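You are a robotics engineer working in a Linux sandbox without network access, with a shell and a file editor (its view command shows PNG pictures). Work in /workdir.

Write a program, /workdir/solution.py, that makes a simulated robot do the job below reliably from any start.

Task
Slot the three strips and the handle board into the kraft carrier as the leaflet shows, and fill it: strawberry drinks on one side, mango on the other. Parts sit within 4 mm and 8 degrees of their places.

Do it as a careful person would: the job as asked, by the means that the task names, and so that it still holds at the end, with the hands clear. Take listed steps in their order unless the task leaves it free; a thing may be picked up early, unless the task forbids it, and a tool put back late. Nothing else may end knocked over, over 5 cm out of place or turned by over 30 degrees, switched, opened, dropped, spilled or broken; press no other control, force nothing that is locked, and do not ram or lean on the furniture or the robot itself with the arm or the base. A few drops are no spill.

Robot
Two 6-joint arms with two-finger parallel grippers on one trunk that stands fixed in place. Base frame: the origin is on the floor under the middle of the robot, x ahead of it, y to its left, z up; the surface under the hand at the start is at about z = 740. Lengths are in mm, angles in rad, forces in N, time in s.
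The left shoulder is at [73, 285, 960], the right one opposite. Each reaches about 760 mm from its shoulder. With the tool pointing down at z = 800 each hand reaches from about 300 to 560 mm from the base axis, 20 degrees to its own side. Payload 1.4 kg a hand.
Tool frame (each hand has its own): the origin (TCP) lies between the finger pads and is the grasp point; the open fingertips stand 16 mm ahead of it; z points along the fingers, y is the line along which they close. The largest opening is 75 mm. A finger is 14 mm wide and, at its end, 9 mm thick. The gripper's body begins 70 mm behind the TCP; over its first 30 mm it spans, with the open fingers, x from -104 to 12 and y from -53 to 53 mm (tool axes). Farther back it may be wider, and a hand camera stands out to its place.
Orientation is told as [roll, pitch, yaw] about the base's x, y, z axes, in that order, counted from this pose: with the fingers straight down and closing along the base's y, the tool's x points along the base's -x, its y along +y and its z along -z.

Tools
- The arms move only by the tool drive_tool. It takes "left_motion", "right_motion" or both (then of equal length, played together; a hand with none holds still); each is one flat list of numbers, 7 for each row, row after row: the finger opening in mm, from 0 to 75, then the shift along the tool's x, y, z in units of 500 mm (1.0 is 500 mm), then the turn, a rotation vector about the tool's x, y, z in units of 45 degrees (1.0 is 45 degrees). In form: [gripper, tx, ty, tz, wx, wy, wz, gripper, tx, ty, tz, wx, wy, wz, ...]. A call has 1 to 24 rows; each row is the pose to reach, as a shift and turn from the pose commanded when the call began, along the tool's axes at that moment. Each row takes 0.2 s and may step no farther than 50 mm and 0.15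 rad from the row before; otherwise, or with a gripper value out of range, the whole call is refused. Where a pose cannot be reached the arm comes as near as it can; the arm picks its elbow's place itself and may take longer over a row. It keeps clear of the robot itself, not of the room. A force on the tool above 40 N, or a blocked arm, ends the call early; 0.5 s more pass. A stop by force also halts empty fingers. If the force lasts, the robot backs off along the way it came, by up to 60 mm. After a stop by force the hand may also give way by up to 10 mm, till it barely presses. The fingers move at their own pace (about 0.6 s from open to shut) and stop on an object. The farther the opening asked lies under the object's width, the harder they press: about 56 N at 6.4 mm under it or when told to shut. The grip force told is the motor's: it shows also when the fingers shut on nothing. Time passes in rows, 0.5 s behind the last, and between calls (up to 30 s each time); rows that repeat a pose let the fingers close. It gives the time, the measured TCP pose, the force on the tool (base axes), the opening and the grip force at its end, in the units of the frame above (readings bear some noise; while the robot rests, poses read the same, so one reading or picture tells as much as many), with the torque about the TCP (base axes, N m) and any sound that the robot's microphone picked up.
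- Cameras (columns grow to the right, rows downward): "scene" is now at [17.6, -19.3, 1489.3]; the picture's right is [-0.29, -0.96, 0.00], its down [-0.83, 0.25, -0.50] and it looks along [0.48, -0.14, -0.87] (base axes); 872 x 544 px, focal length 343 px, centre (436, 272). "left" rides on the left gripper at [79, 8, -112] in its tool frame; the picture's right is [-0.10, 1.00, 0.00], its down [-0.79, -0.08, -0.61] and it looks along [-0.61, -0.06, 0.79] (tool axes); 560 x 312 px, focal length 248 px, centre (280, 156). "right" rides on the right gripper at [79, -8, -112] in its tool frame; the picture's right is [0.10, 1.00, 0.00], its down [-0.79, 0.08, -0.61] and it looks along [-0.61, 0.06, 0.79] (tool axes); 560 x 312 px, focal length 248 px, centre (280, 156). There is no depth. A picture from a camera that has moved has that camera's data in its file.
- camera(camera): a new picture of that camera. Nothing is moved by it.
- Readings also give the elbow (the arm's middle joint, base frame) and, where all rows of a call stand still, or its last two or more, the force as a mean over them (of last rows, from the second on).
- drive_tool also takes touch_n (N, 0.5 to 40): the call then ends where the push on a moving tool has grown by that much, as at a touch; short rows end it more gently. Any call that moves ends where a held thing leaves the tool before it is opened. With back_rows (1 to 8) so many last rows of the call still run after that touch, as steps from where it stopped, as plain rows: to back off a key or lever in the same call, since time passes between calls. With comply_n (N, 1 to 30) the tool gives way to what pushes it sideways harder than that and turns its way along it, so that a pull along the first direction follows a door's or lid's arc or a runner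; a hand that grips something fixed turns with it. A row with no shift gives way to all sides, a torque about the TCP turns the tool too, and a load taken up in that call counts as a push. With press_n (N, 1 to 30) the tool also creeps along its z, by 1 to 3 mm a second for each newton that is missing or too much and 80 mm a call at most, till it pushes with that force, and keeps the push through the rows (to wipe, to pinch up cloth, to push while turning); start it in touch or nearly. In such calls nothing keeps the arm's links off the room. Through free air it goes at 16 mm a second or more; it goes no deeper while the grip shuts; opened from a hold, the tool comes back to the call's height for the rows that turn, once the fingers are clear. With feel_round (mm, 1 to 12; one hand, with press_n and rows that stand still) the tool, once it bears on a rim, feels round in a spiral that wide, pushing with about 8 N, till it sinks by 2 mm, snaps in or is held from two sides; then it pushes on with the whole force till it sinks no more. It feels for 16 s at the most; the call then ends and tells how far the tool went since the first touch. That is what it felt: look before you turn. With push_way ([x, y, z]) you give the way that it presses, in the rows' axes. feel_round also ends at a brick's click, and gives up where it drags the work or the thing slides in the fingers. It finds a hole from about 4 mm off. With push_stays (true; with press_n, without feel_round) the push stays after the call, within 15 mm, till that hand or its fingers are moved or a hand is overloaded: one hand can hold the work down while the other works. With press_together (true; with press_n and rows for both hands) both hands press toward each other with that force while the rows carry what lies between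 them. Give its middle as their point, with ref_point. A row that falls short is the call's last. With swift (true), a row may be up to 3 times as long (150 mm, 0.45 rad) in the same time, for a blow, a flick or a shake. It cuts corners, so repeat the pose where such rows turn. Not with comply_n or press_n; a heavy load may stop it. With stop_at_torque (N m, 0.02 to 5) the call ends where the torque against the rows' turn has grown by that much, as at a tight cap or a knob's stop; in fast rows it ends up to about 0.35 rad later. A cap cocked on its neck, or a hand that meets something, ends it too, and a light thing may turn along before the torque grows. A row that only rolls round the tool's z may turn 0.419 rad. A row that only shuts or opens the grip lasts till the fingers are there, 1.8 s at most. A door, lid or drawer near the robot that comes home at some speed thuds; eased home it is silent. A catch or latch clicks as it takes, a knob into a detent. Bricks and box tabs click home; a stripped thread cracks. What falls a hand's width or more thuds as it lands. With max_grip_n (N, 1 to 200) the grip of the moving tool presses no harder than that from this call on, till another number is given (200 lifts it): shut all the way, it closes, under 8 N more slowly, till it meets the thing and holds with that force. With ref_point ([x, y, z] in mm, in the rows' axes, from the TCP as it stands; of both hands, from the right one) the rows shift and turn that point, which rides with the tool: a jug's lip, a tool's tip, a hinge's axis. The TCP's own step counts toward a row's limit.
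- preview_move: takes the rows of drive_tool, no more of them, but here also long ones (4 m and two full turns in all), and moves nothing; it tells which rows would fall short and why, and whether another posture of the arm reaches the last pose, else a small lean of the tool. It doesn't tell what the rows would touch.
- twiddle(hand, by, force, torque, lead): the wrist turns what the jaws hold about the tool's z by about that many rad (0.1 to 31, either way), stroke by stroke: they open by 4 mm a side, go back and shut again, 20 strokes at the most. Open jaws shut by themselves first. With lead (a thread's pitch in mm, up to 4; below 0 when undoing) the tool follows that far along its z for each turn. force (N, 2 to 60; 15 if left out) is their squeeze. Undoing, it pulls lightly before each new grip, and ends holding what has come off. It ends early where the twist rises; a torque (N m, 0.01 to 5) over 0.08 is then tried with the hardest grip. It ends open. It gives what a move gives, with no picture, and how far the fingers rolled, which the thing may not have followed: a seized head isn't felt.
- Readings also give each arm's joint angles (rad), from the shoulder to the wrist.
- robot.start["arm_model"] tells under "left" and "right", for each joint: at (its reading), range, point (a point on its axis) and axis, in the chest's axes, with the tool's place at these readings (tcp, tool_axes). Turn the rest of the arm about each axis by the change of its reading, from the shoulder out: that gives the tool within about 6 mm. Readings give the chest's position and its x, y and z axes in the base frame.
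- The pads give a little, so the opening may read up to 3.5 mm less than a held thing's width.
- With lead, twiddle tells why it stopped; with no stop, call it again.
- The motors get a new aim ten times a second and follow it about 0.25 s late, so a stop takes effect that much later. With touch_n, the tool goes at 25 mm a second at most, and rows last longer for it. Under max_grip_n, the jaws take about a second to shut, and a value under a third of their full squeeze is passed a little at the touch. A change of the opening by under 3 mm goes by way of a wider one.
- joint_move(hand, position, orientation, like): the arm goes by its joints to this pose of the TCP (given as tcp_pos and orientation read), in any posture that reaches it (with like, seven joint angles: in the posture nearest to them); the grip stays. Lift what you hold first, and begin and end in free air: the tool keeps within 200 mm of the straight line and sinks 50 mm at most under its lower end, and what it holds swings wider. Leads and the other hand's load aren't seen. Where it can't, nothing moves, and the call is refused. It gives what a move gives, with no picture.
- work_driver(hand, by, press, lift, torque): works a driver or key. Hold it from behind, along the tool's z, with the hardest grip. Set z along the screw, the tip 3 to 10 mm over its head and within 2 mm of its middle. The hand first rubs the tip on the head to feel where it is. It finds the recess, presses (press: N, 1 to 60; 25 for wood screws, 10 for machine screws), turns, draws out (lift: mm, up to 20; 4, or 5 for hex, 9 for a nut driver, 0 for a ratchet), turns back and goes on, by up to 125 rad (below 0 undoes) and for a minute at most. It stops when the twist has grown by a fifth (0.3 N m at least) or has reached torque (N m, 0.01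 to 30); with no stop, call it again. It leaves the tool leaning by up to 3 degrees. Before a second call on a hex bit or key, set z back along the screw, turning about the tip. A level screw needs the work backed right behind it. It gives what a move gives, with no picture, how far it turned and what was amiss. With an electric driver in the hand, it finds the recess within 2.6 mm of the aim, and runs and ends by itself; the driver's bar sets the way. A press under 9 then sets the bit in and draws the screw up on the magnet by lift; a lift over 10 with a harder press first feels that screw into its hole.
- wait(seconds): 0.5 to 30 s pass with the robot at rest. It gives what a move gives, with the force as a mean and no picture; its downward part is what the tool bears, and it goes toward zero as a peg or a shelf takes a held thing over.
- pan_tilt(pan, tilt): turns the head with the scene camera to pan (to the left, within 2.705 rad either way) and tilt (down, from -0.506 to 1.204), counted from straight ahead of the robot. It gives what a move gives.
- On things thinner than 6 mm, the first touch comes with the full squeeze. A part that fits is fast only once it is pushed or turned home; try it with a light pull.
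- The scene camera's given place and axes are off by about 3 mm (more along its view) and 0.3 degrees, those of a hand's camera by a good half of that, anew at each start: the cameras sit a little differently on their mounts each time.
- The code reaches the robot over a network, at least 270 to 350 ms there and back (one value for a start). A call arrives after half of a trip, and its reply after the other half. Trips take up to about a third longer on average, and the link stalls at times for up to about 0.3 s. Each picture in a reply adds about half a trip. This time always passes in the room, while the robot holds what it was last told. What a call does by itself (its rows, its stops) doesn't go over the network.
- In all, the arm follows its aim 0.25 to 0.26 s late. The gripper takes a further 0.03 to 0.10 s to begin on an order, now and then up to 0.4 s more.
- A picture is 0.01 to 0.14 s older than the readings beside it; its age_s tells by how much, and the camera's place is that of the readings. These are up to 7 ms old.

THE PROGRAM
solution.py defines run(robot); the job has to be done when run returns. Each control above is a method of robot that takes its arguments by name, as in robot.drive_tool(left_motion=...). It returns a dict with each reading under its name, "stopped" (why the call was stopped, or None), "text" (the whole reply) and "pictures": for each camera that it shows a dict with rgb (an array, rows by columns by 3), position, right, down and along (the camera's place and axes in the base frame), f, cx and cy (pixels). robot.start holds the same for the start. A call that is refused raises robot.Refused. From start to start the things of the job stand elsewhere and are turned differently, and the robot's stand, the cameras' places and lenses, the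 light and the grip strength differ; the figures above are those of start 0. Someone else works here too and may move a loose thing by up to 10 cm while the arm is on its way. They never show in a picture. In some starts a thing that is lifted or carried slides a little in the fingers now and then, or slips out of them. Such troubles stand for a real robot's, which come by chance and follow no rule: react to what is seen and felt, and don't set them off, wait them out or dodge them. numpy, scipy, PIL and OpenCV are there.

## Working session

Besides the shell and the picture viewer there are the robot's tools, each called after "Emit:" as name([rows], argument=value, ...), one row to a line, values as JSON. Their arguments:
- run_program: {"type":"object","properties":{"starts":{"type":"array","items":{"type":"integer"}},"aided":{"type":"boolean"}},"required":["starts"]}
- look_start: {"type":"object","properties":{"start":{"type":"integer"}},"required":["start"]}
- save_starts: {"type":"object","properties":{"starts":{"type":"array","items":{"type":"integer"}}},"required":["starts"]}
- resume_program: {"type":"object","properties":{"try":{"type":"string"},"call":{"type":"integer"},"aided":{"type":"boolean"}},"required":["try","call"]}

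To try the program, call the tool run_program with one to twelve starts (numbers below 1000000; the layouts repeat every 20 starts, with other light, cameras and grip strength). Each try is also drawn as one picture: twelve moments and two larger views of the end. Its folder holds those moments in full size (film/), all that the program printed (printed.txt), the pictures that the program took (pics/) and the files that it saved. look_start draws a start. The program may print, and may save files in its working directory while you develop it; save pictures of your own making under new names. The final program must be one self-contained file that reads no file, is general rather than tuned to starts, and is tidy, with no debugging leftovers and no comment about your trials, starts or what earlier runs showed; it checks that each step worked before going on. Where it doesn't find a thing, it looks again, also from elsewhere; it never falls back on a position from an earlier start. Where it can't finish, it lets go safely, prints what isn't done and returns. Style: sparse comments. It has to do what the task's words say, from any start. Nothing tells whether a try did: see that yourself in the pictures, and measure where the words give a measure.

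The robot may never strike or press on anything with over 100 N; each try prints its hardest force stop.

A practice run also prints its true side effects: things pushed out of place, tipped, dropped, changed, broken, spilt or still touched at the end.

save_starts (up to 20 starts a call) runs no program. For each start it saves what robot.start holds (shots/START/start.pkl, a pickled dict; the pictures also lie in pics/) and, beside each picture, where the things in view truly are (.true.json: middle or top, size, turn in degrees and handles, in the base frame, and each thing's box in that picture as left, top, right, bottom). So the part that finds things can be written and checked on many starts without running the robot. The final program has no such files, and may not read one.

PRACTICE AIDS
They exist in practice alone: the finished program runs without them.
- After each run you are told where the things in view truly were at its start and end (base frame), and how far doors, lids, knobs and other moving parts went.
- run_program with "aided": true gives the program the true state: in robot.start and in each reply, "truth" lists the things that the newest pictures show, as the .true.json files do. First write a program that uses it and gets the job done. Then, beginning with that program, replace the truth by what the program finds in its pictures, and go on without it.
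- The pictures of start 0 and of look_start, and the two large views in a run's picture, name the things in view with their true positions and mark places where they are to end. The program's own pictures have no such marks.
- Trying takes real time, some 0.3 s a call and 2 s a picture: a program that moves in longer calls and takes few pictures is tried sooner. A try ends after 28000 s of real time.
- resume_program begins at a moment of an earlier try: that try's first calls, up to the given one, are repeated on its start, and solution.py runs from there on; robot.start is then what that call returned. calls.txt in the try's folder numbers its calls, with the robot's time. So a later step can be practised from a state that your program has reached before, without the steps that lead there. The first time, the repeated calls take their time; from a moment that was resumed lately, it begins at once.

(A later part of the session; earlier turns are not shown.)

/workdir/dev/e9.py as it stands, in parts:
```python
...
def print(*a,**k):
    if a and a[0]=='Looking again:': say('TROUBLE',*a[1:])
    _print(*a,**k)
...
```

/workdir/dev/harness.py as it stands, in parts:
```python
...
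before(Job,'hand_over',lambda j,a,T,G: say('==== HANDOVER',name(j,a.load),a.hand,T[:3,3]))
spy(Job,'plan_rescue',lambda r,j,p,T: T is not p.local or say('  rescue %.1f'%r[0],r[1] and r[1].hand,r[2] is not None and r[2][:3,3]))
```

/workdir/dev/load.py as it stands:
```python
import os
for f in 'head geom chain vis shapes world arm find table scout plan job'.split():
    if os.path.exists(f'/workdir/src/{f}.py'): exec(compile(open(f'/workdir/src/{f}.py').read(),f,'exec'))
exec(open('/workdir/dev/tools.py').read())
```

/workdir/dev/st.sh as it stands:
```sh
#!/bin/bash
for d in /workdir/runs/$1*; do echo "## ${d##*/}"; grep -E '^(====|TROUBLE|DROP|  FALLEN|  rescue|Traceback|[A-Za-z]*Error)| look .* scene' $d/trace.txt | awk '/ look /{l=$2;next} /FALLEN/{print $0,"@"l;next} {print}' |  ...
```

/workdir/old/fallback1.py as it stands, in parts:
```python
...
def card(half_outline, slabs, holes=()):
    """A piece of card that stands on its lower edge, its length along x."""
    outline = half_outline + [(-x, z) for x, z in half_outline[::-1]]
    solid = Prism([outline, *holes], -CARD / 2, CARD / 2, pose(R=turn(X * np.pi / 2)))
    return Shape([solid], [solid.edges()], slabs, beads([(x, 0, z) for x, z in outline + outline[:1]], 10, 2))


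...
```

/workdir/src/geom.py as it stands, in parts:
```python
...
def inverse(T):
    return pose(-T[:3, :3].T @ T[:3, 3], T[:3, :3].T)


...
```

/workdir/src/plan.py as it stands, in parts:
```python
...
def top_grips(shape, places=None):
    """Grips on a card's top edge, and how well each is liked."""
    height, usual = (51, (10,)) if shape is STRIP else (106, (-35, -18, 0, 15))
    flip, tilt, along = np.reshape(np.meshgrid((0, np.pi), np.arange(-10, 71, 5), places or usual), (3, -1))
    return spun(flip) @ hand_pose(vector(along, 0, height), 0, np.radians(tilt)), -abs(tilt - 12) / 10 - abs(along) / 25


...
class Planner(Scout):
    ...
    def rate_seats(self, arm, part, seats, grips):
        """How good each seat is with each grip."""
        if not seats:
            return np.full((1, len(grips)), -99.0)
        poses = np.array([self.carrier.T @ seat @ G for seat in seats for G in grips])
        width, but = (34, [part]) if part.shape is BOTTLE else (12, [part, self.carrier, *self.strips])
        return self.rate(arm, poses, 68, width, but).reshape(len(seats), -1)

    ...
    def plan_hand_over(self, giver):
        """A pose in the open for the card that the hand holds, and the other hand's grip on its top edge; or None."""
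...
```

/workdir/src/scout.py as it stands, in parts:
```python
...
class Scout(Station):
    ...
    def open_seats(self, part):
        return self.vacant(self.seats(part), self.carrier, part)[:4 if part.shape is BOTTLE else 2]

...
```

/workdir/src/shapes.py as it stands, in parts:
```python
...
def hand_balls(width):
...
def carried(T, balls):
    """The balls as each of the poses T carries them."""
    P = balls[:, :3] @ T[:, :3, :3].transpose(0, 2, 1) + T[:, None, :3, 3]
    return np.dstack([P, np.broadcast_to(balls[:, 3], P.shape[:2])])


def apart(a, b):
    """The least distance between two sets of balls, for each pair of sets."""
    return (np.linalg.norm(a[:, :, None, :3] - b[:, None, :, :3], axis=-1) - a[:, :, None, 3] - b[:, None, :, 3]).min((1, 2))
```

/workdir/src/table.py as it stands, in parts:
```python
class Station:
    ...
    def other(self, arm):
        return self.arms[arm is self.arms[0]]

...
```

Emit:
run_program(starts=[36,37,38,39], aided=true)

```text
start 36: the program ran to its end; ended at 641 s after 270 calls; force stops 0; side effects: drinks strawberry2 is still touched; picture: runs/035_start36/film.png
truly, at the start (base frame, mm): kraft drinks carrier middle [385.0, 74.0, 765.0], turned -89.0 degrees; cross strip middle [370.0, 235.0, 771.0], turned -90.0 degrees; cross strip middle [415.0, 235.0, 771.0], turned -90.0 degrees; cross strip middle [460.0, 235.0, 771.0], turned -90.0 degrees; handle board middle [537.0, 180.0, 798.0], turned -90.0 degrees; strawberry drink middle [536.0, -233.0, 782.0], turned -66.0 degrees; strawberry drink middle [383.0, -131.0, 782.0], turned -59.0 degrees; strawberry drink middle [517.0, -138.0, 782.0], turned -173.0 degrees; strawberry drink middle [332.0, -214.0, 782.0],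 turned 110.0 degrees; mango drink middle [418.0, -216.0, 782.0], turned -90.0 degrees; mango drink middle [449.0, -147.0, 782.0], turned 85.0 degrees; mango drink middle [503.0, -54.0, 782.0], turned -157.0 degrees; mango drink middle [524.0, 39.0, 782.0], turned 103.0 degrees; double-sided tape roll middle [395.0, -325.0, 752.0], turned -90.0 degrees; narrow hub middle [515.0, -350.0, 793.0], turned -90.0 degrees; tape dispenser middle [424.0, -490.0, 785.0], turned -90.0 degrees
truly, at the end (base frame, mm): kraft drinks carrier middle [388.0, 74.0, 765.0], turned -89.0 degrees; cross strip middle [388.0, 117.0, 771.0], turned 1.0 degrees; cross strip middle [388.0, 74.0, 771.0], turned 1.0 degrees; cross strip middle [388.0, 30.0, 771.0], turned 1.0 degrees; handle board middle [388.0, 74.0, 798.0], turned -90.0 degrees; strawberry drink middle [490.0, 55.0, 759.0], turned 5.0 degrees; strawberry drink middle [238.0, 408.0, 980.0], turned -63.0 degrees; strawberry drink middle [368.0, 8.0, 786.0], turned -134.0 degrees; strawberry drink middle [365.0, 139.0, 786.0], turned 143.0 degrees; mango drink middle [418.0, -216.0, 782.0], turned -90.0 degrees; mango drink middle [451.0, -149.0, 782.0], turned 84.0 degrees; mango drink middle [508.0, -58.0, 782.0], turned -161.0 degrees; mango drink middle [538.0, 42.0, 782.0], turned 53.0 degrees; double-sided tape roll middle [395.0, -325.0, 752.0], turned -90.0 degrees; tape dispenser middle [424.0, -490.0, 785.0], turned -90.0 degrees; narrow hub middle [515.0, -350.0, 793.0], turned -90.0 degrees
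inject lift call 116
Looking again: a part slipped out of the fingers
Looking again: the left hand cannot reach [548. 186. 906.]
inject travel call 176
Looking again: a part slipped out of the fingers
inject travel call 218
Looking again: a part slipped out of the fingers
CRASH TypeError('<lambda>() takes 4 positional arguments but 5 were given')
seated 6 cpu 173

start 37: the program ran to its end; ended at 489 s after 156 calls; force stops 0; side effects: none; picture: runs/035_start37/film.png
truly, at the start (base frame, mm): kraft drinks carrier middle [414.0, 14.0, 765.0], turned 174.0 degrees; cross strip middle [320.0, 235.0, 771.0], turned -90.0 degrees; cross strip middle [365.0, 235.0, 771.0], turned -90.0 degrees; cross strip middle [410.0, 235.0, 771.0], turned -90.0 degrees; handle board middle [487.0, 180.0, 798.0], turned -90.0 degrees; strawberry drink middle [371.0, -85.0, 782.0], turned 117.0 degrees; strawberry drink middle [351.0, -160.0, 782.0], turned 167.0 degrees; strawberry drink middle [296.0, -82.0, 782.0], turned -75.0 degrees; strawberry drink middle [485.0, -142.0, 782.0], turned -168.0 degrees; mango drink middle [449.0, -259.0, 782.0], turned -166.0 degrees; mango drink middle [280.0, 7.0, 782.0], turned -8.0 degrees; mango drink middle [331.0, -226.0, 782.0], turned -54.0 degrees; mango drink middle [423.0, -186.0, 782.0], turned 97.0 degrees; double-sided tape roll middle [345.0, -325.0, 752.0], turned -90.0 degrees; narrow hub middle [465.0, -350.0, 793.0], turned -90.0 degrees; leaflet middle [624.0, 39.0, 873.0], turned -91.0 degrees
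truly, at the end (base frame, mm): kraft drinks carrier middle [414.0, 16.0, 765.0], turned 175.0 degrees; cross strip middle [371.0, 20.0, 771.0], turned -95.0 degrees; cross strip middle [413.0, 6.0, 745.0], turned -5.0 degrees; cross strip middle [414.0, 16.0, 773.0], turned -95.0 degrees; handle board middle [487.0, 180.0, 798.0], turned -90.0 degrees; strawberry drink middle [371.0, -85.0, 782.0], turned 117.0 degrees; strawberry drink middle [351.0, -160.0, 782.0], turned 167.0 degrees; strawberry drink middle [296.0, -82.0, 782.0], turned -75.0 degrees; strawberry drink middle [485.0, -142.0, 782.0], turned -168.0 degrees; mango drink middle [449.0, -259.0, 782.0], turned -166.0 degrees; mango drink middle [280.0, 7.0, 782.0], turned -8.0 degrees; mango drink middle [331.0, -226.0, 782.0], turned -54.0 degrees; mango drink middle [423.0, -186.0, 782.0], turned 97.0 degrees; leaflet middle [624.0, 39.0, 873.0], turned -91.0 degrees; tape dispenser middle [374.0, -490.0, 785.0], turned -90.0 degrees; double-sided tape roll middle [345.0, -325.0, 752.0], turned -90.0 degrees
inject travel call 55
Looking again: a part slipped out of the fingers
Looking again: the next part is not to be seen, or out of reach
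Looking again: the next part is not to be seen, or out of reach
Looking again: the next part is not to be seen, or out of reach
Looking again: the next part is not to be seen, or out of reach
Looking again: the next part is not to be seen, or out of reach
seated 2 cpu 190

start 38: the program ran to its end; ended at 762 s after 380 calls; force stops 0; side effects: drinks mango4 is still touched; picture: runs/035_start38/film.png
truly, at the start (base frame, mm): kraft drinks carrier middle [300.0, -39.0, 765.0], turned -103.0 degrees; cross strip middle [270.0, 135.0, 771.0], turned -90.0 degrees; cross strip middle [315.0, 135.0, 771.0], turned -90.0 degrees; cross strip middle [360.0, 135.0, 771.0], turned -90.0 degrees; handle board middle [437.0, 80.0, 798.0], turned -90.0 degrees; strawberry drink middle [272.0, -176.0, 782.0], turned -86.0 degrees; strawberry drink middle [323.0, -258.0, 782.0], turned -56.0 degrees; strawberry drink middle [416.0, -176.0, 782.0], turned 146.0 degrees; strawberry drink middle [418.0, -105.0, 782.0], turned 157.0 degrees; mango drink middle [332.0, -188.0, 782.0], turned -106.0 degrees; mango drink middle [406.0, -250.0, 782.0], turned 18.0 degrees; mango drink middle [513.0, -299.0, 782.0], turned -127.0 degrees; mango drink middle [396.0, -314.0, 782.0], turned -174.0 degrees; double-sided tape roll middle [295.0, -425.0, 752.0], turned -90.0 degrees; narrow hub middle [415.0, -450.0, 793.0], turned -90.0 degrees; leaflet middle [564.0, -20.0, 873.0], turned -92.0 degrees
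truly, at the end (base frame, mm): kraft drinks carrier middle [300.0, -38.0, 765.0], turned -103.0 degrees; cross strip middle [310.0, 3.0, 771.0], turned -13.0 degrees; cross strip middle [301.0, -39.0, 771.0], turned -13.0 degrees; cross strip middle [291.0, -81.0, 771.0], turned -13.0 degrees; handle board middle [301.0, -39.0, 798.0], turned -103.0 degrees; strawberry drink middle [285.0, -13.0, 786.0], turned 52.0 degrees; strawberry drink middle [273.0, -55.0, 786.0], turned 91.0 degrees; strawberry drink middle [265.0, -98.0, 786.0], turned 166.0 degrees; strawberry drink middle [294.0, 30.0, 786.0], turned 150.0 degrees; mango drink middle [336.0, 19.0, 786.0], turned -98.0 degrees; mango drink middle [306.0, -107.0, 786.0], turned -24.0 degrees; mango drink middle [391.0, -135.0, 759.0], turned 88.0 degrees; mango drink middle [219.0, -412.0, 979.0], turned -135.0 degrees; double-sided tape roll middle [295.0, -425.0, 752.0], turned -90.0 degrees; narrow hub middle [415.0, -450.0, 793.0], turned -90.0 degrees; tape dispenser middle [324.0, -590.0, 785.0], turned -90.0 degrees
truly, parts that move: light switch rocker turns from -7 (shut) to 7 (open) degrees: 7 at the start, 7 to 7 on the way, 7 at the end
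inject lift call 187
Looking again: a part slipped out of the fingers
call 228 stopped: stopped in row 8 (right hand): the held thing left the tool; the commanded pose is now the measured one
Looking again: a part slipped out of the fingers
inject travel call 320
Looking again: a part slipped out of the fingers
Looking again: a part slipped out of the fingers
call 360 stopped: stopped in row 1 (right hand): the held thing left the tool; the commanded pose is now the measured one
CRASH TypeError('<lambda>() takes 4 positional arguments but 5 were given')
seated 10 cpu 183

start 39: the program ran to its end; ended at 371 s after 151 calls; force stops 0; side effects: drinks strip1 is still touched; picture: runs/035_start39/film.png
truly, at the start (base frame, mm): kraft drinks carrier middle [430.0, -55.0, 765.0], turned -92.0 degrees; cross strip middle [420.0, 135.0, 771.0], turned -90.0 degrees; cross strip middle [465.0, 135.0, 771.0], turned -90.0 degrees; cross strip middle [510.0, 135.0, 771.0], turned -90.0 degrees; handle board middle [587.0, 80.0, 798.0], turned -90.0 degrees; strawberry drink middle [459.0, -197.0, 782.0], turned -168.0 degrees; strawberry drink middle [466.0, -267.0, 782.0], turned -100.0 degrees; strawberry drink middle [405.0, -311.0, 782.0], turned 107.0 degrees; strawberry drink middle [567.0, -299.0, 782.0], turned -126.0 degrees; mango drink middle [549.0, -224.0, 782.0], turned -118.0 degrees; mango drink middle [569.0, -121.0, 782.0], turned 133.0 degrees; mango drink middle [589.0, -40.0, 782.0], turned -87.0 degrees; mango drink middle [534.0, -50.0, 782.0], turned 179.0 degrees; double-sided tape roll middle [445.0, -425.0, 752.0], turned -90.0 degrees; tape dispenser middle [474.0, -590.0, 785.0], turned -90.0 degrees; narrow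 hub middle [565.0, -450.0, 793.0], turned -90.0 degrees
truly, at the end (base frame, mm): kraft drinks carrier middle [432.0, -57.0, 765.0], turned -91.0 degrees; cross strip middle [253.0, 415.0, 979.0], turned -157.0 degrees; cross strip middle [433.0, -14.0, 771.0], turned -1.0 degrees; cross strip middle [432.0, -57.0, 771.0], turned -1.0 degrees; handle board middle [587.0, 80.0, 798.0], turned -90.0 degrees; strawberry drink middle [459.0, -197.0, 782.0], turned -168.0 degrees; strawberry drink middle [466.0, -267.0, 782.0], turned -100.0 degrees; strawberry drink middle [405.0, -311.0, 782.0], turned 107.0 degrees; strawberry drink middle [567.0, -299.0, 782.0], turned -126.0 degrees; mango drink middle [549.0, -224.0, 782.0], turned -118.0 degrees; mango drink middle [569.0, -121.0, 782.0], turned 133.0 degrees; mango drink middle [589.0, -40.0, 782.0], turned -87.0 degrees; mango drink middle [534.0, -50.0, 782.0], turned 179.0 degrees; double-sided tape roll middle [445.0, -425.0, 752.0], turned -90.0 degrees; tape dispenser middle [474.0, -590.0, 785.0], turned -90.0 degrees; narrow hub middle [565.0, -450.0, 793.0], turned -90.0 degrees
inject travel call 19
Looking again: a part slipped out of the fingers
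Looking again: there is no spot to put a part down on
Looking again: there is no spot to put a part down on
Looking again: there is no spot to put a part down on
Looking again: there is no spot to put a part down on
Looking again: there is no spot to put a part down on
seated 2 cpu 115
```

```bash
cd /workdir; dev/st.sh 035
```

```text
## 035_start36
PICK strip0 l; INSERT strip0 l; PICK strip1 l; INSERT strip1 l; PICK strip2 l; INSERT strip2 l; PICK board l; DROP (('lift'), 0.5529639304543947) 3 7
TROUBLE a part slipped out of the fingers
 FALLEN BOARD card 1 [538.7 185.5 801.1] axis [ 0.1 -0. 1. ] 0.79/55 truth off 6 cpu 2 @34
 FALLEN BOARD card 2 [539.2 186.2 799.1] axis [0.1 0. 1. ] 0.82/169 truth off 6 cpu 5 @34
PICK board l; TROUBLE the left hand cannot reach [548. 186. 906.]
PICK board l; INSERT board l; PICK s3 r; INSERT s3 r; DROP (('travel'), 0.6771282254773464) 10 15
TROUBLE a part slipped out of the fingers
 FALLEN BOTTLE strawberry 1 [489.1 56. 762.6] axis [-0.1 1. -0.1] 0.94/28 truth off 5 cpu 2 @52
 FALLEN BOTTLE strawberry 2 [491.1 57.7 759. ] axis [-0.1 1. -0. ] 0.86/78 truth off 6 cpu 4 @52
PICK s2 r; INSERT s2 r; PICK s1 l; INSERT s1 l; DROP (('travel'), 0.4408967891812119) 8 19
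TROUBLE a part slipped out of the fingers
 FALLEN BOTTLE strawberry 1 [460.8 -52.5 759.8] axis [ 0.7 0.7 -0. ] 0.95/32 truth off 5 cpu 2 @64
 FALLEN BOTTLE strawberry 2 [461.3 -53.2 758.8] axis [ 0.7 0.7 -0. ] 0.77/85 truth off 4 cpu 3 @64
 FALLEN BOTTLE strawberry 1 [488.6 58.5 762.4] axis [-0. 1. -0.1] 0.89/32 truth off 5 cpu 2 @64
 FALLEN BOTTLE strawberry 2 [489.8 59.1 760.4] axis [-0.1 1. -0. ] 0.82/79 truth off 4 cpu 4 @64
PICK s0 l; INSERT s0 l;  rescue -4.4 left [ 3. 4. 42.]
PICK s1 l; ASIDE s1 left
Traceback (most recent call last):
TypeError: <lambda>() takes 4 positional arguments but 5 were given

## 035_start37
PICK strip0 l; INSERT strip0 l; PICK strip1 l; INSERT strip1 l; DROP (('travel'), 0.8027577645528903) 14 18
TROUBLE a part slipped out of the fingers
 FALLEN STRIP card 1 [379.5 4. 826.2] axis [-0.1 -1. -0. ] 0.63/35 truth off 58 cpu 3 @17
 FALLEN STRIP card 2 [418.6 10.8 748.3] axis [-0.1 -1. 0. ] 0.79/35 truth off 9 cpu 4 @17
 FALLEN STRIP card 3 [419.9 9.8 745.5] axis [-0.1 -1. 0. ] 0.70/65 truth off 8 cpu 7 @17
PICK strip2 l; INSERT strip2 l; TROUBLE the next part is not to be seen, or out of reach
 FALLEN STRIP card 1 [384.2 6.1 820. ] axis [ 0.1 1. -0. ] 0.53/37 truth off 53 cpu 2 @29
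 FALLEN STRIP card 2 [413.6 11.7 756.6] axis [ 0.1 1. -0.2] 0.00/0 truth off 13 cpu 4 @29
 FALLEN STRIP card 3 [421.5 13.7 745.6] axis [-0.1 -1. 0. ] 0.66/24 truth off 12 cpu 8 @29
 FALLEN STRIP card 4 [421.9 13.5 744.8] axis [-0.1 -1. 0. ] 0.67/53 truth off 12 cpu 8 @29
TROUBLE the next part is not to be seen, or out of reach
 FALLEN STRIP card 1 [393. 5.6 793.2] axis [-0.1 -1. -0.1] 0.56/39 truth off 31 cpu 3 @33
 FALLEN STRIP card 2 [420.3 13.3 745.3] axis [-0. -1. -0.] 0.65/11 truth off 10 cpu 6 @33
 FALLEN STRIP card 3 [421.7 13.7 745.1] axis [ 0.1 1. -0. ] 0.81/33 truth off 12 cpu 9 @33
TROUBLE the next part is not to be seen, or out of reach
 FALLEN STRIP card 1 [372. 8.1 832.1] axis [ 0.1 1. -0. ] 0.53/43 truth off 62 cpu 3 @38
 FALLEN STRIP card 2 [418. 13.6 750.5] axis [ 0.1 1. -0.1] 0.52/31 truth off 11 cpu 5 @38
 FALLEN STRIP card 3 [421.2 14. 744.9] axis [ 0.1 1. -0. ] 0.63/40 truth off 11 cpu 8 @38
TROUBLE the next part is not to be seen, or out of reach
 FALLEN STRIP card 1 [385.2 6. 816.1] axis [0. 1. 0.] 0.49/31 truth off 49 cpu 2 @41
 FALLEN STRIP card 2 [411.7 13.6 759.3] axis [-0.1 -1. 0. ] 0.39/46 truth off 14 cpu 5 @41
 FALLEN STRIP card 3 [416.3 11.2 753.2] axis [-0.1 -1. 0. ] 0.53/33 truth off 10 cpu 8 @41
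 FALLEN STRIP card 4 [421.5 14.2 745.2] axis [-0.1 -1. 0. ] 0.74/36 truth off 12 cpu 8 @41
TROUBLE the next part is not to be seen, or out of reach

## 035_start38
PICK strip0 l; INSERT strip0 l; PICK strip1 l; INSERT strip1 l; PICK strip2 l; INSERT strip2 l; PICK board l; INSERT board l; PICK s1 l; INSERT s1 l; PICK s3 r; DROP (('lift'), 0.30957994361306407) 2 8
TROUBLE a part slipped out of the fingers
PICK s3 r; INSERT s3 r; PICK s0 r; TROUBLE a part slipped out of the fingers
PICK s0 r; INSERT s0 r; PICK s2 r; INSERT s2 r; PICK m1 r; INSERT m1 r; PICK m3 r; INSERT m3 r; DROP (('travel'), 0.38791775213970836) 10 26
TROUBLE a part slipped out of the fingers
 FALLEN BOTTLE mango 1 [ 396. -126.4 761.8] axis [-1. 0. -0.] 0.83/36 truth off 10 cpu 2 @99
 FALLEN BOTTLE mango 2 [ 396.8 -127. 759.7] axis [-1. 0. -0.] 0.87/70 truth off 10 cpu 4 @99
PICK m2 r; INSERT m2 r; PICK m0 r; TROUBLE a part slipped out of the fingers
 FALLEN BOTTLE mango 1 [ 348.7 -312.6 760.5] axis [-1. -0.2 -0.1] 0.90/36 truth off 14 cpu 2 @110
 FALLEN BOTTLE mango 2 [ 348.4 -313.2 757.9] axis [-1. -0.1 -0. ] 0.88/85 truth off 14 cpu 4 @110
 rescue -1.7 right [ 0.5 6.4 40. ]
PICK m0 r; ASIDE m0 right
Traceback (most recent call last):
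TypeError: <lambda>() takes 4 positional arguments but 5 were given

## 035_start39
PICK strip0 l; INSERT strip0 l; DROP (('travel'), 0.5331230086251048) 10 20
TROUBLE a part slipped out of the fingers
 FALLEN STRIP card 1 [403.8 113.6 756.3] axis [-0.7 0.7 -0.3] 0.95/30 truth off 3 cpu 2 @6
 FALLEN STRIP card 2 [403.4 112.7 755.7] axis [-0.7 0.7 -0.2] 0.85/72 truth off 3 cpu 4 @6
PICK strip1 l; INSERT strip1 l; PICK strip2 l; INSERT strip2 l;  rescue 6.0 left [-22. 12.2 27. ]
PICK strip0 l; ASIDE strip0 left
TROUBLE there is no spot to put a part down on
ASIDE strip0 left
TROUBLE there is no spot to put a part down on
ASIDE strip0 left
TROUBLE there is no spot to put a part down on
ASIDE strip0 left
TROUBLE there is no spot to put a part down on
ASIDE strip0 left
TROUBLE there is no spot to put a part down on
```

```bash
cd /workdir; sed -i "s/lambda r,j,p,T: T is not p.local or/lambda r,j,p,T,*a: bool(a) or/" dev/harness.py; cat > dev/ld.py <<'E'
exec(open('/workdir/dev/load.py').read())
def state(run,n):
    class U(pickle.Unpickler):
        def persistent_load(s,k): return R if k=='robot' else globals()[k]
        def find_class(s,m,n): return globals()[n] if n in globals() and m.startswith('<') else super().find_class(m,n)
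    class R: pass
    d=glob.glob('/workdir/runs/%s*'%run)[0]
    j,R.start,_=U(open(d+'/state%d.pkl'%n,'rb')).load(); return j
E
grep -E "CHECKPOINT|====|TROUBLE" runs/035_start39/trace.txt | tail -22 | head -9 | cut -c1-150; grep -A30 "rescue 6.0" runs/035_start39/trace.txt | grep -E "strip0|slide|jaws" | cut -c1-150
```

```text
CHECKPOINT 111 cpu 57
==== PICK strip0 left span 54.0 at [-22.   12.2  27. ] z [ 0.3 -0.  -1. ] y [ 0.7 -0.7  0.2]
CHECKPOINT 122 cpu 60
==== ASIDE strip0 left
TROUBLE there is no spot to put a part down on
CHECKPOINT 126 cpu 65
CHECKPOINT 129 cpu 68
==== ASIDE strip0 left
TROUBLE there is no spot to put a part down on
==== PICK strip0 left span 54.0 at [-22.   12.2  27. ] z [ 0.3 -0.  -1. ] y [ 0.7 -0.7  0.2]
     strip0 ok 0.76/74 0.81/74 [-1.27 -0.93 0.29 | -0.0 0.0 -0.2]
  slide left [413.7 135.4 786.8] err [-2.7  1.9 -2.4] 0.5° F [-0.4, -0.5, 2.0] w 71.1
  slide left [413.7 135.4 786.8] err [ 1.1 -0.3  0.7] 0.3° F [-0.5, 0.1, -1.0] w 71.1
     strip0 ok 0.79/88 0.81/90 [-0.18 0.41 -0.77 | 0.1 -0.0 -0.1]
  slide left [415.7 133.6 771.3] err [0.1 0.2 0.7] 0.2° F [-0.5, 0.3, 0.4] w 71.1
  slide left [416.8 133.5 767.4] err [ 0.1  0.6 -0.4] 0.5° F [-0.7, 1.7, 0.6] w 71.1
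  jaws left 0 -> 52.7
  slide left [419.  132.6 842.1] err [ 0.2 -0.5 -1.8] 0.0° F [0.8, 0.2, -0.9] w 52.7
     strip0 ok 0.84/75 0.84/75 [0.35 0.28 -1.81 | 0.8 -0.1 -0.7]
==== ASIDE strip0 left
```

```bash
cd /workdir; cat > tmp/d1.py <<'E'
exec(open('/workdir/dev/ld.py').read())
j=state('035_start39',122); g=j.arms[0]; card=g.load; taker=j.other(g); held=inverse(card.local); print(held)
grips, value = top_grips(card.shape, (-24, -12, 12))
between = apart(carried(grips, hand_balls(22)), carried(held[None], hand_balls(g.span)))
print(between.reshape(17,2,3).round().transpose(1,2,0))
print(j.rate_seats(taker, card, j.open_seats(card), grips).max(0).reshape(17,2,3).round().transpose(1,2,0))
print(j.plan_hand_over(g))
j=state('032_start30',122) if 0 else None
E
python tmp/d1.py
```

```text
[[ -1.     0.01   0.02 -23.07]
 [ -0.02  -0.01  -1.     7.03]
 [ -0.01  -1.     0.01  26.5 ]
 [  0.     0.     0.     1.  ]]
[[[ 1.  1.  1.  1.  2.  2.  2.  2.  2.  3.  4.  4.  5.  5.  6.  7.  7.]
  [ 3.  4.  4.  3.  0.  2.  2.  1.  3.  2.  2.  1.  2.  3.  2.  2.  4.]
  [ 2.  3.  3.  4.  4.  4.  4.  4.  4.  5.  5.  6.  6.  6.  3.  2.  2.]]

 [[ 4.  4.  6.  7.  6.  5.  4.  4.  3.  2.  2.  3.  3.  2.  2.  2.  3.]
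  [ 2.  2.  4.  4.  4.  4.  5.  5.  6.  6.  6.  7.  7.  7.  7.  7.  7.]
  [ 9.  9.  8.  6.  5.  3.  2.  2.  3.  2.  1.  2.  2.  2.  2.  1. -4.]]]
[[[  7.   9.   9.   9.   9.   9.   9.   9.   9.   9.   9.   9.   9.   9.   9. -99. -99.]
  [  5.   9.   9.   9.   9.   9.   9.   9.   9.   9.   9.   9.   9.   9.   9. -99. -99.]
  [-99.   6.   9.   9.   9.   9.   9.   9.   9.   9.   9.   9.   9.   9.   9. -99. -99.]]

 [[  7.   9.   9.   9.   9.   9.   9.   9.   9.   9.   9.   9.   9.   9.   9. -99. -99.]
  [  5.   9.   9.   9.   9.   9.   9.   9.   9.   9.   9.   9.   9.   9.   9. -99. -99.]
  [-99.   6.   9.   9.   9.   9.   9.   9.   9.   9.   9.   9.   9.   9.   9. -99. -99.]]]
None
```

```bash
cd /workdir; ls; wc -l src/*.py; cat mk.sh dev/mk dev/cfg.py; cat tmp/d1.py
```

```text
__pycache__
dev
mk.sh
old
pics
runs
shots
solution.py
src
start0
tmp
   176 src/arm.py
    56 src/chain.py
   340 src/find.py
    63 src/geom.py
    28 src/head.py
   315 src/job.py
   247 src/plan.py
   226 src/scout.py
   201 src/shapes.py
   236 src/table.py
   254 src/vis.py
    84 src/world.py
  2226 total
#!/bin/bash
cd /workdir; cat src/{head,geom,chain,vis,shapes,world,arm,find,table,scout,plan,job}.py "$@" > solution.py; python -m py_compile solution.py
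#!/bin/bash
cd /workdir; ./mk.sh dev/harness.py dev/drop.py dev/cfg.py dev/e9.py; date
DROP.update(p=.28,kinds='SBb',phases=('travel','lift'),when=(.15,.9)); MOST=5
exec(open('/workdir/dev/ld.py').read())
j=state('035_start39',122); g=j.arms[0]; card=g.load; taker=j.other(g); held=inverse(card.local); print(held)
grips, value = top_grips(card.shape, (-24, -12, 12))
between = apart(carried(grips, hand_balls(22)), carried(held[None], hand_balls(g.span)))
print(between.reshape(17,2,3).round().transpose(1,2,0))
print(j.rate_seats(taker, card, j.open_seats(card), grips).max(0).reshape(17,2,3).round().transpose(1,2,0))
print(j.plan_hand_over(g))
j=state('032_start30',122) if 0 else None
```

```bash
cd /workdir; cat src/plan.py
```

```text
TILTS, SWINGS = np.radians(np.arange(-14, 57, 7)), np.radians(np.arange(-105, 106, 15))
USELESS = -50.0


def heading(T):
    """Which way a hand faces."""
    return np.arctan2(-T[0, 1], T[1, 1])


def backed(T, height):
    """Poses of the hand drawn back upward, within the plane of its pads."""
    out, y = np.array(T), T[..., :3, 1]
    out[..., :3, 3] += height * unit(Z - y * y[..., 2:])
    return out


def span(shape, grip):
    """How wide a part is between the fingers."""
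    if shape is BOTTLE:
        return 24.8 if grip[2, 3] > 70 else 38.4
    return CARD if abs(grip[1, 1]) > .7 else 54.0


def opening(width):
    """How far the fingers open on their way to a part that is so wide."""
    return width + (19.5 if width == CARD else 13 if 30 < width < 50 else 17)


def cap_grip(tilt):
    """The hand's pose on a bottle's cap, with the fingertips just clear of its shoulder."""
    overlap = np.maximum((7.2 - 7 * np.abs(np.sin(tilt))) / np.cos(tilt), 3)
    return hand_pose((0, 0, 81.7), 0, tilt) @ pose(vector(1, 0, overlap - 14.5))


def top_grips(shape, places=None):
    """Grips on a card's top edge, and how well each is liked."""
    height, usual = (51, (10,)) if shape is STRIP else (106, (-35, -18, 0, 15))
    flip, tilt, along = np.reshape(np.meshgrid((0, np.pi), np.arange(-10, 71, 5), places or usual), (3, -1))
    return spun(flip) @ hand_pose(vector(along, 0, height), 0, np.radians(tilt)), -abs(tilt - 12) / 10 - abs(along) / 25


def bottle_holds(draw):
    """Random grips on a bottle's cap, from which it can go straight to its place, and round its body."""
    yield spun(draw(0, 2 * np.pi)) @ cap_grip(draw(TILTS[0], TILTS[-1])), 6
    yield spun(draw(0, 2 * np.pi)) @ hand_pose(Z * 50, 0, draw(.87, 1.0)) @ pose(Z * -3), -2
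    for _ in range(3):
        height, tilt, back = draw(8, 56), draw(.7, 2.5), draw(3, 9)
        grips = spun(draw(0, 2 * np.pi)) @ hand_pose(vector(0, 0, height), 0, tilt * np.sign(draw(-1, 1)))
        yield grips @ pose(vector(0, 0, -back)), -6 - abs(height - 40) / 7 - 3 * abs(tilt - np.pi / 2) - back / 2


def card_holds(shape, draw):
    """Random pinches of a card's top, ends and foot, square or askew, and grips across it for when it lies flat."""
    end, flip = shape.lines[..., 0].max(), lambda: spun(np.pi * (draw(0, 1) < .5))
    side, along, tilt = np.sign(draw(-1, 1)), draw(8, 28), draw(-.2, 1.2)
    top = (side * along, shape.lines[..., 2].max() - 2.5, tilt, 6 - 5 * abs(tilt - .2) - along / 25)
    ends = (side * (end - 3), draw(14, 40), draw(-.9, .9) - side * np.pi / 2, -1)
    for x, z, tilt, liking in (top, ends, (draw(-30, 30), 3, np.pi + draw(-.6, .6), -1)):
        skew = draw(-.6, .6) * (draw(0, 1) < .7)
        grips = flip() @ hand_pose(vector(x, 0, z), 0, tilt) @ pose(Z * 6, turn(vector(skew, 0, 0))) @ pose(Z * -6)
        yield grips, liking - 10 * abs(skew)
    along, tilt, depth = draw(14, 34) if shape is STRIP else draw(68, 77), draw(-.3, .5), np.maximum(draw(-10, 6), -.5)
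    across = pose(vector(along * side, 0, 27), turn(X * np.pi / 2)) @ hand_pose(vector(0, 0, -depth), 0) @ flip()
    grips = flip() @ across @ pose(vector(0, 0, -5 * abs(tilt)), turn(vector(0, -tilt, 0))) @ pose(Z * -15)
    yield grips, np.minimum(depth, 3) - 10 * abs(tilt) - 4


class Planner(Scout):
    """Chooses hands, grips and places. Grips are poses of the hand in the part's frame."""

    def __init__(self, robot):
        super().__init__(robot)
        self.cell, self.troubles, self.snags = None, 0, []

    def rate(self, arm, poses, rise, width, but=()):
        """How good each pose of the hand is, by its room to the joints' limits and to the things.

        Poses like those that have failed count less, and after a trouble chance has a say too.
        """
        q, room = arm.solve(np.concatenate([poses, backed(poses, rise)]))
        room, value = room.reshape(2, -1).min(0), np.full(len(poses), -99.0)
        good = np.flatnonzero(room > .02)
        if len(good):
            free = self.clearance(arm, q[good], width, but)[:, 0]
            value[good] = np.where(free > 1, 25 * np.minimum(room[good], .2) + .4 * np.minimum(free, 10), -99)
        for snag in self.snags:
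            value -= 8 * (np.linalg.norm((poses - snag)[:, :3] * (1, 1, 1, 1 / 40), axis=(1, 2)) < .8)
        return value + self.random.normal(0, .3 * min(self.troubles, 4), len(value))

    def rate_seats(self, arm, part, seats, grips):
        """How good each seat is with each grip."""
        if not seats:
            return np.full((1, len(grips)), -99.0)
        poses = np.array([self.carrier.T @ seat @ G for seat in seats for G in grips])
        width, but = (34, [part]) if part.shape is BOTTLE else (12, [part, self.carrier, *self.strips])
        return self.rate(arm, poses, 68, width, but).reshape(len(seats), -1)

    def plan_card(self, card):
        """The worth of the best way to take an upright card straight to its place, the hand for it and its grip."""
        grips, liking = top_grips(card.shape)
        options = []
        for arm in self.arms:
            value = self.rate(arm, card.T @ grips, 30, 22, [card]) + liking
            value += self.rate_seats(arm, card, self.open_seats(card), grips).max(0)
            options.append((value.max(), arm, grips[value.argmax()]))
        return max(options, key=lambda option: option[0])

    def plan_rescue(self, part, T, least=USELESS):
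        """The same for getting any hold of a part that lies or leans at T, with grips liked at least so well."""
        draw = lambda low, high: self.random.uniform(low, high, 2000 if part.shape is BOTTLE else 800)
        options = [(-99, None, None)]
        for grips, liking in bottle_holds(draw) if part.shape is BOTTLE else card_holds(part.shape, draw):
            poses = T @ grips
            slant = np.abs(poses[:, 2, 1])
            liking = liking - (12 if part.shape is BOTTLE else 2) * slant
            k = np.flatnonzero((poses[:, 2, 2] < -.5) & (slant < (.38 if part.shape is BOTTLE else .85)) & (liking > least))
            for arm in self.arms if len(k) else ():
                value = self.rate(arm, poses[k], 40, opening(span(part.shape, grips[0])), [part]) + liking[k]
                options.append((value.max(), arm, grips[k[value.argmax()]]))
        return max(options, key=lambda option: option[0])

    def cap_grips(self, T, rise, width, but):
        """For each hand and tilt, how good the best heading is for holding a bottle at T, and that grip."""
        worths, best = [], []
        for arm in self.arms:
            grips = spun(arm.bearing(T) - yaw_of(T) + SWINGS) @ cap_grip(TILTS)[:, None]
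            value = self.rate(arm, T @ grips.reshape(-1, 4, 4), rise, width, but).reshape(len(TILTS), -1)
            value -= .5 * np.abs(SWINGS) + 2 * np.abs(TILTS - .25)[:, None]
            worths.append(value.max(1))
            best.append(grips[np.arange(len(TILTS)), value.argmax(1)])
        return np.concatenate(worths), np.concatenate(best)

    def plan_bottle(self, bottles):
        """Which of these upright bottles of one flavour to take next, the hand for it and its grip; or None."""
        cells = self.open_seats(bottles[0])
        if not cells:
            return None
        picks = [self.cap_grips(b.T, 50, 42, [b]) for b in bottles]
        places = [self.cap_grips(self.carrier.T @ cell, 70, 34, bottles)[0] for cell in cells]
        total = np.array([[pick[0] + place for place in places] for pick in picks])
        i, j = max(zip(*linear_sum_assignment(-total.max(2))), key=lambda pair: total[pair].max())
        k = total[i, j].argmax()
        if total[i, j, k] < USELESS:
            i, k = np.unravel_index(np.argmax([pick[0] for pick in picks]), (len(picks), 2 * len(TILTS)))
        self.cell = cells[j]
        return (bottles[i], self.arms[k // len(TILTS)], picks[i][1][k]) if picks[i][0][k] > USELESS else None

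    def plan_any(self, part):
        value, arm, grip = (-99, None, None) if part.shape is BOTTLE or fallen(part) else self.plan_card(part)
        if value < USELESS:
            value, arm, grip = self.plan_rescue(part, part.T)
        return (part, arm, grip) if value > USELESS else None

    def choices(self):
        """Plans for the next part, the most pressing first: what lies in the carrier, the cards, the drinks."""
        waiting = [part for part in self.parts if not self.seated(part)]
        yield from (self.plan_any(part) for part in waiting if part.known and part.parent is self.carrier)
        if waiting[0].shape is not BOTTLE:
            yield from map(self.plan_any, sorted((part for part in waiting if part.known and self.due(part)), key=fallen))
            return
        for bottles in self.bottles.values():
            bottles = [b for b in bottles if b.known and b in waiting]
            if not all(map(fallen, bottles)):
                yield self.plan_bottle([b for b in bottles if not fallen(b)])
            yield from map(self.plan_any, bottles)

    def due(self, part):
        return all(map(self.seated, {STRIP: [], BOARD: self.strips, BOTTLE: self.cards}[part.shape]))

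    def plan_seat(self, arm):
        """The seat for what the hand holds, as it now sits in the fingers; or None."""
        part, seats, grip, liking = arm.load, self.open_seats(arm.load), inverse(arm.load.local), 0
        if not seats or not self.due(part) or grip[2, 3] < 2 * part.shape.middle[2] - 14:
            return None
        if part.shape is BOTTLE:
            ahead = arm.bearing(self.carrier.T) - yaw_of(self.carrier.T) - heading(grip)
            swings, meant = np.radians(np.arange(-110, 111, 5)), seats[0] if self.cell is None else self.cell
            liking = np.ravel([-.5 * np.abs(swings) - 20 * (not np.allclose(cell, meant)) for cell in seats])
            seats = [cell @ spun(ahead + a) for cell in seats for a in swings]
        value = self.rate_seats(arm, part, seats, [grip])[:, 0] + liking
        return seats[value.argmax()] if value.max() > USELESS else None

    def clear_spots(self, view, radius):
        """Spots on the table with nothing but its bare top round them."""
        spots, disc = grid((240, -420), (540, 320), 12.0), grid((-4, -4), (4, 4), 1) / 4
        disc = np.pad(radius * disc[np.linalg.norm(disc, axis=1) <= 1], ((0, 0), (0, 1)))
        spots = spots[lookup(view, view.tints['table'], on_table(spots)[:, None] + disc).min(1) > .3]
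        for shape, T in self.standing([arm.load for arm in self.arms]):
            spots = spots[gap(shape, T, on_table(spots, 15)) > radius + 6]
        return spots

    def onward(self, part, T, cells):
        """How well a part could be taken on from the pose T; cells tells how each cap grip suits the carrier."""
        if T[2, 2] < .9:
            return self.plan_rescue(part, T, -4 if part.shape is BOTTLE else USELESS)[0]
        return 30 + (self.cap_grips(T, 50, 42, [part])[0] + cells).max() if part.shape is BOTTLE else -15

    def plan_rest(self, arm):
        """A pose on the table for what the hand holds, from which it can best be taken on; or None."""
        part, grip, options, cells = arm.load, inverse(arm.load.local), [(-200, None)], np.full(2 * len(TILTS), -20)
        if part.shape is BOTTLE:
            rests = [pose(R=turn(Y * a)) @ spun(-heading(grip)) for a in (0, np.pi / 2, -np.pi / 2)]
            for cell in self.open_seats(part):
                cells = np.maximum(cells, self.cap_grips(self.carrier.T @ cell, 70, 34, [part])[0])
        else:
            rests = [pose(R=turn(X * a)) for a in (0, np.pi / 2, -np.pi / 2)]
        view = self.survey()
        for rest in rests:
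            spots = self.clear_spots(view, 28 if part.shape is BOTTLE and rest[2, 2] > .9 else part.shape.radius)
            if (rest @ grip)[2, 2] > -.4 or not len(spots):
                continue
            rest = pose(np.r_[-apply(rest, part.shape.middle)[:2], part.shape.depth(rest[None, :3, :3])]) @ rest
            spots = self.random.choice(spots, 1200)
            poses = pose(on_table(spots)) @ spun(self.random.uniform(-np.pi, np.pi, len(spots))) @ rest
            value = self.rate(arm, raised(poses, 2) @ grip, 50, opening(arm.span), [part])
            value -= np.linalg.norm(spots - (350, 0), axis=1) / 150
            options += [(value[k] + self.onward(part, poses[k], cells), poses[k])
                        for k in np.argsort(-value)[:150:5] if value[k] > USELESS]
        return max(options, key=lambda option: option[0])[1]

    def plan_hand_over(self, giver):
        """A pose in the open for the card that the hand holds, and the other hand's grip on its top edge; or None."""
        card, taker, held = giver.load, self.other(giver), inverse(giver.load.local)
        grips, value = top_grips(card.shape, (-24, -12, 12) if card.shape is STRIP else None)
        between = apart(carried(grips, hand_balls(22)), carried(held[None], hand_balls(giver.span)))
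        value += np.maximum(self.rate_seats(taker, card, self.open_seats(card), grips).max(0), -20)
        value += .4 * np.minimum(between, 40) - 99 * (between < 20)
        options = [(USELESS, None)]
        for k in np.argsort(-value)[:12:2]:
            poses = np.tile(np.eye(4), (8000, 1, 1))
            poses[:, :3, :3] = Rotation.from_quat(self.random.normal(size=(8000, 4))).as_matrix()
            poses[:, :3, 3] = self.random.uniform((290, -90, 930), (410, 90, 1010), (8000, 3)) - poses[:, :3, :3] @ card.shape.middle
            mine, its = (poses @ held)[:, :3, 2], (poses @ grips[k])[:, :3, 2]
            poses = poses[(np.maximum(mine[:, 2], its[:, 2]) < -.2) & ((its - mine)[:, 1] * giver.side > 0)]
            if value[k] < USELESS or not len(poses):
                continue
            given, room = giver.solve(poses @ held)
            worth = value[k] + 25 * np.minimum(room, .25) - 99 * (room < .08)
            for distance, need in ((0, 12), (100, self.MARGIN + 28)):
                q, room = taker.solve(poses @ grips[k] @ pose(Z * -distance))
                bulks = [np.delete(arm.bulk(arm.as_read(at)), np.s_[15:21] if distance == 0 else [], 1)[:, 3:]
                         for arm, at in ((giver, given), (taker, q))]
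                worth += 12 * np.minimum(room, .25) - 99 * ((room < .08) | (apart(*bulks) < need))
            options.append((worth.max(), (poses[worth.argmax()], grips[k])))
        return max(options, key=lambda option: option[0])[1]
```

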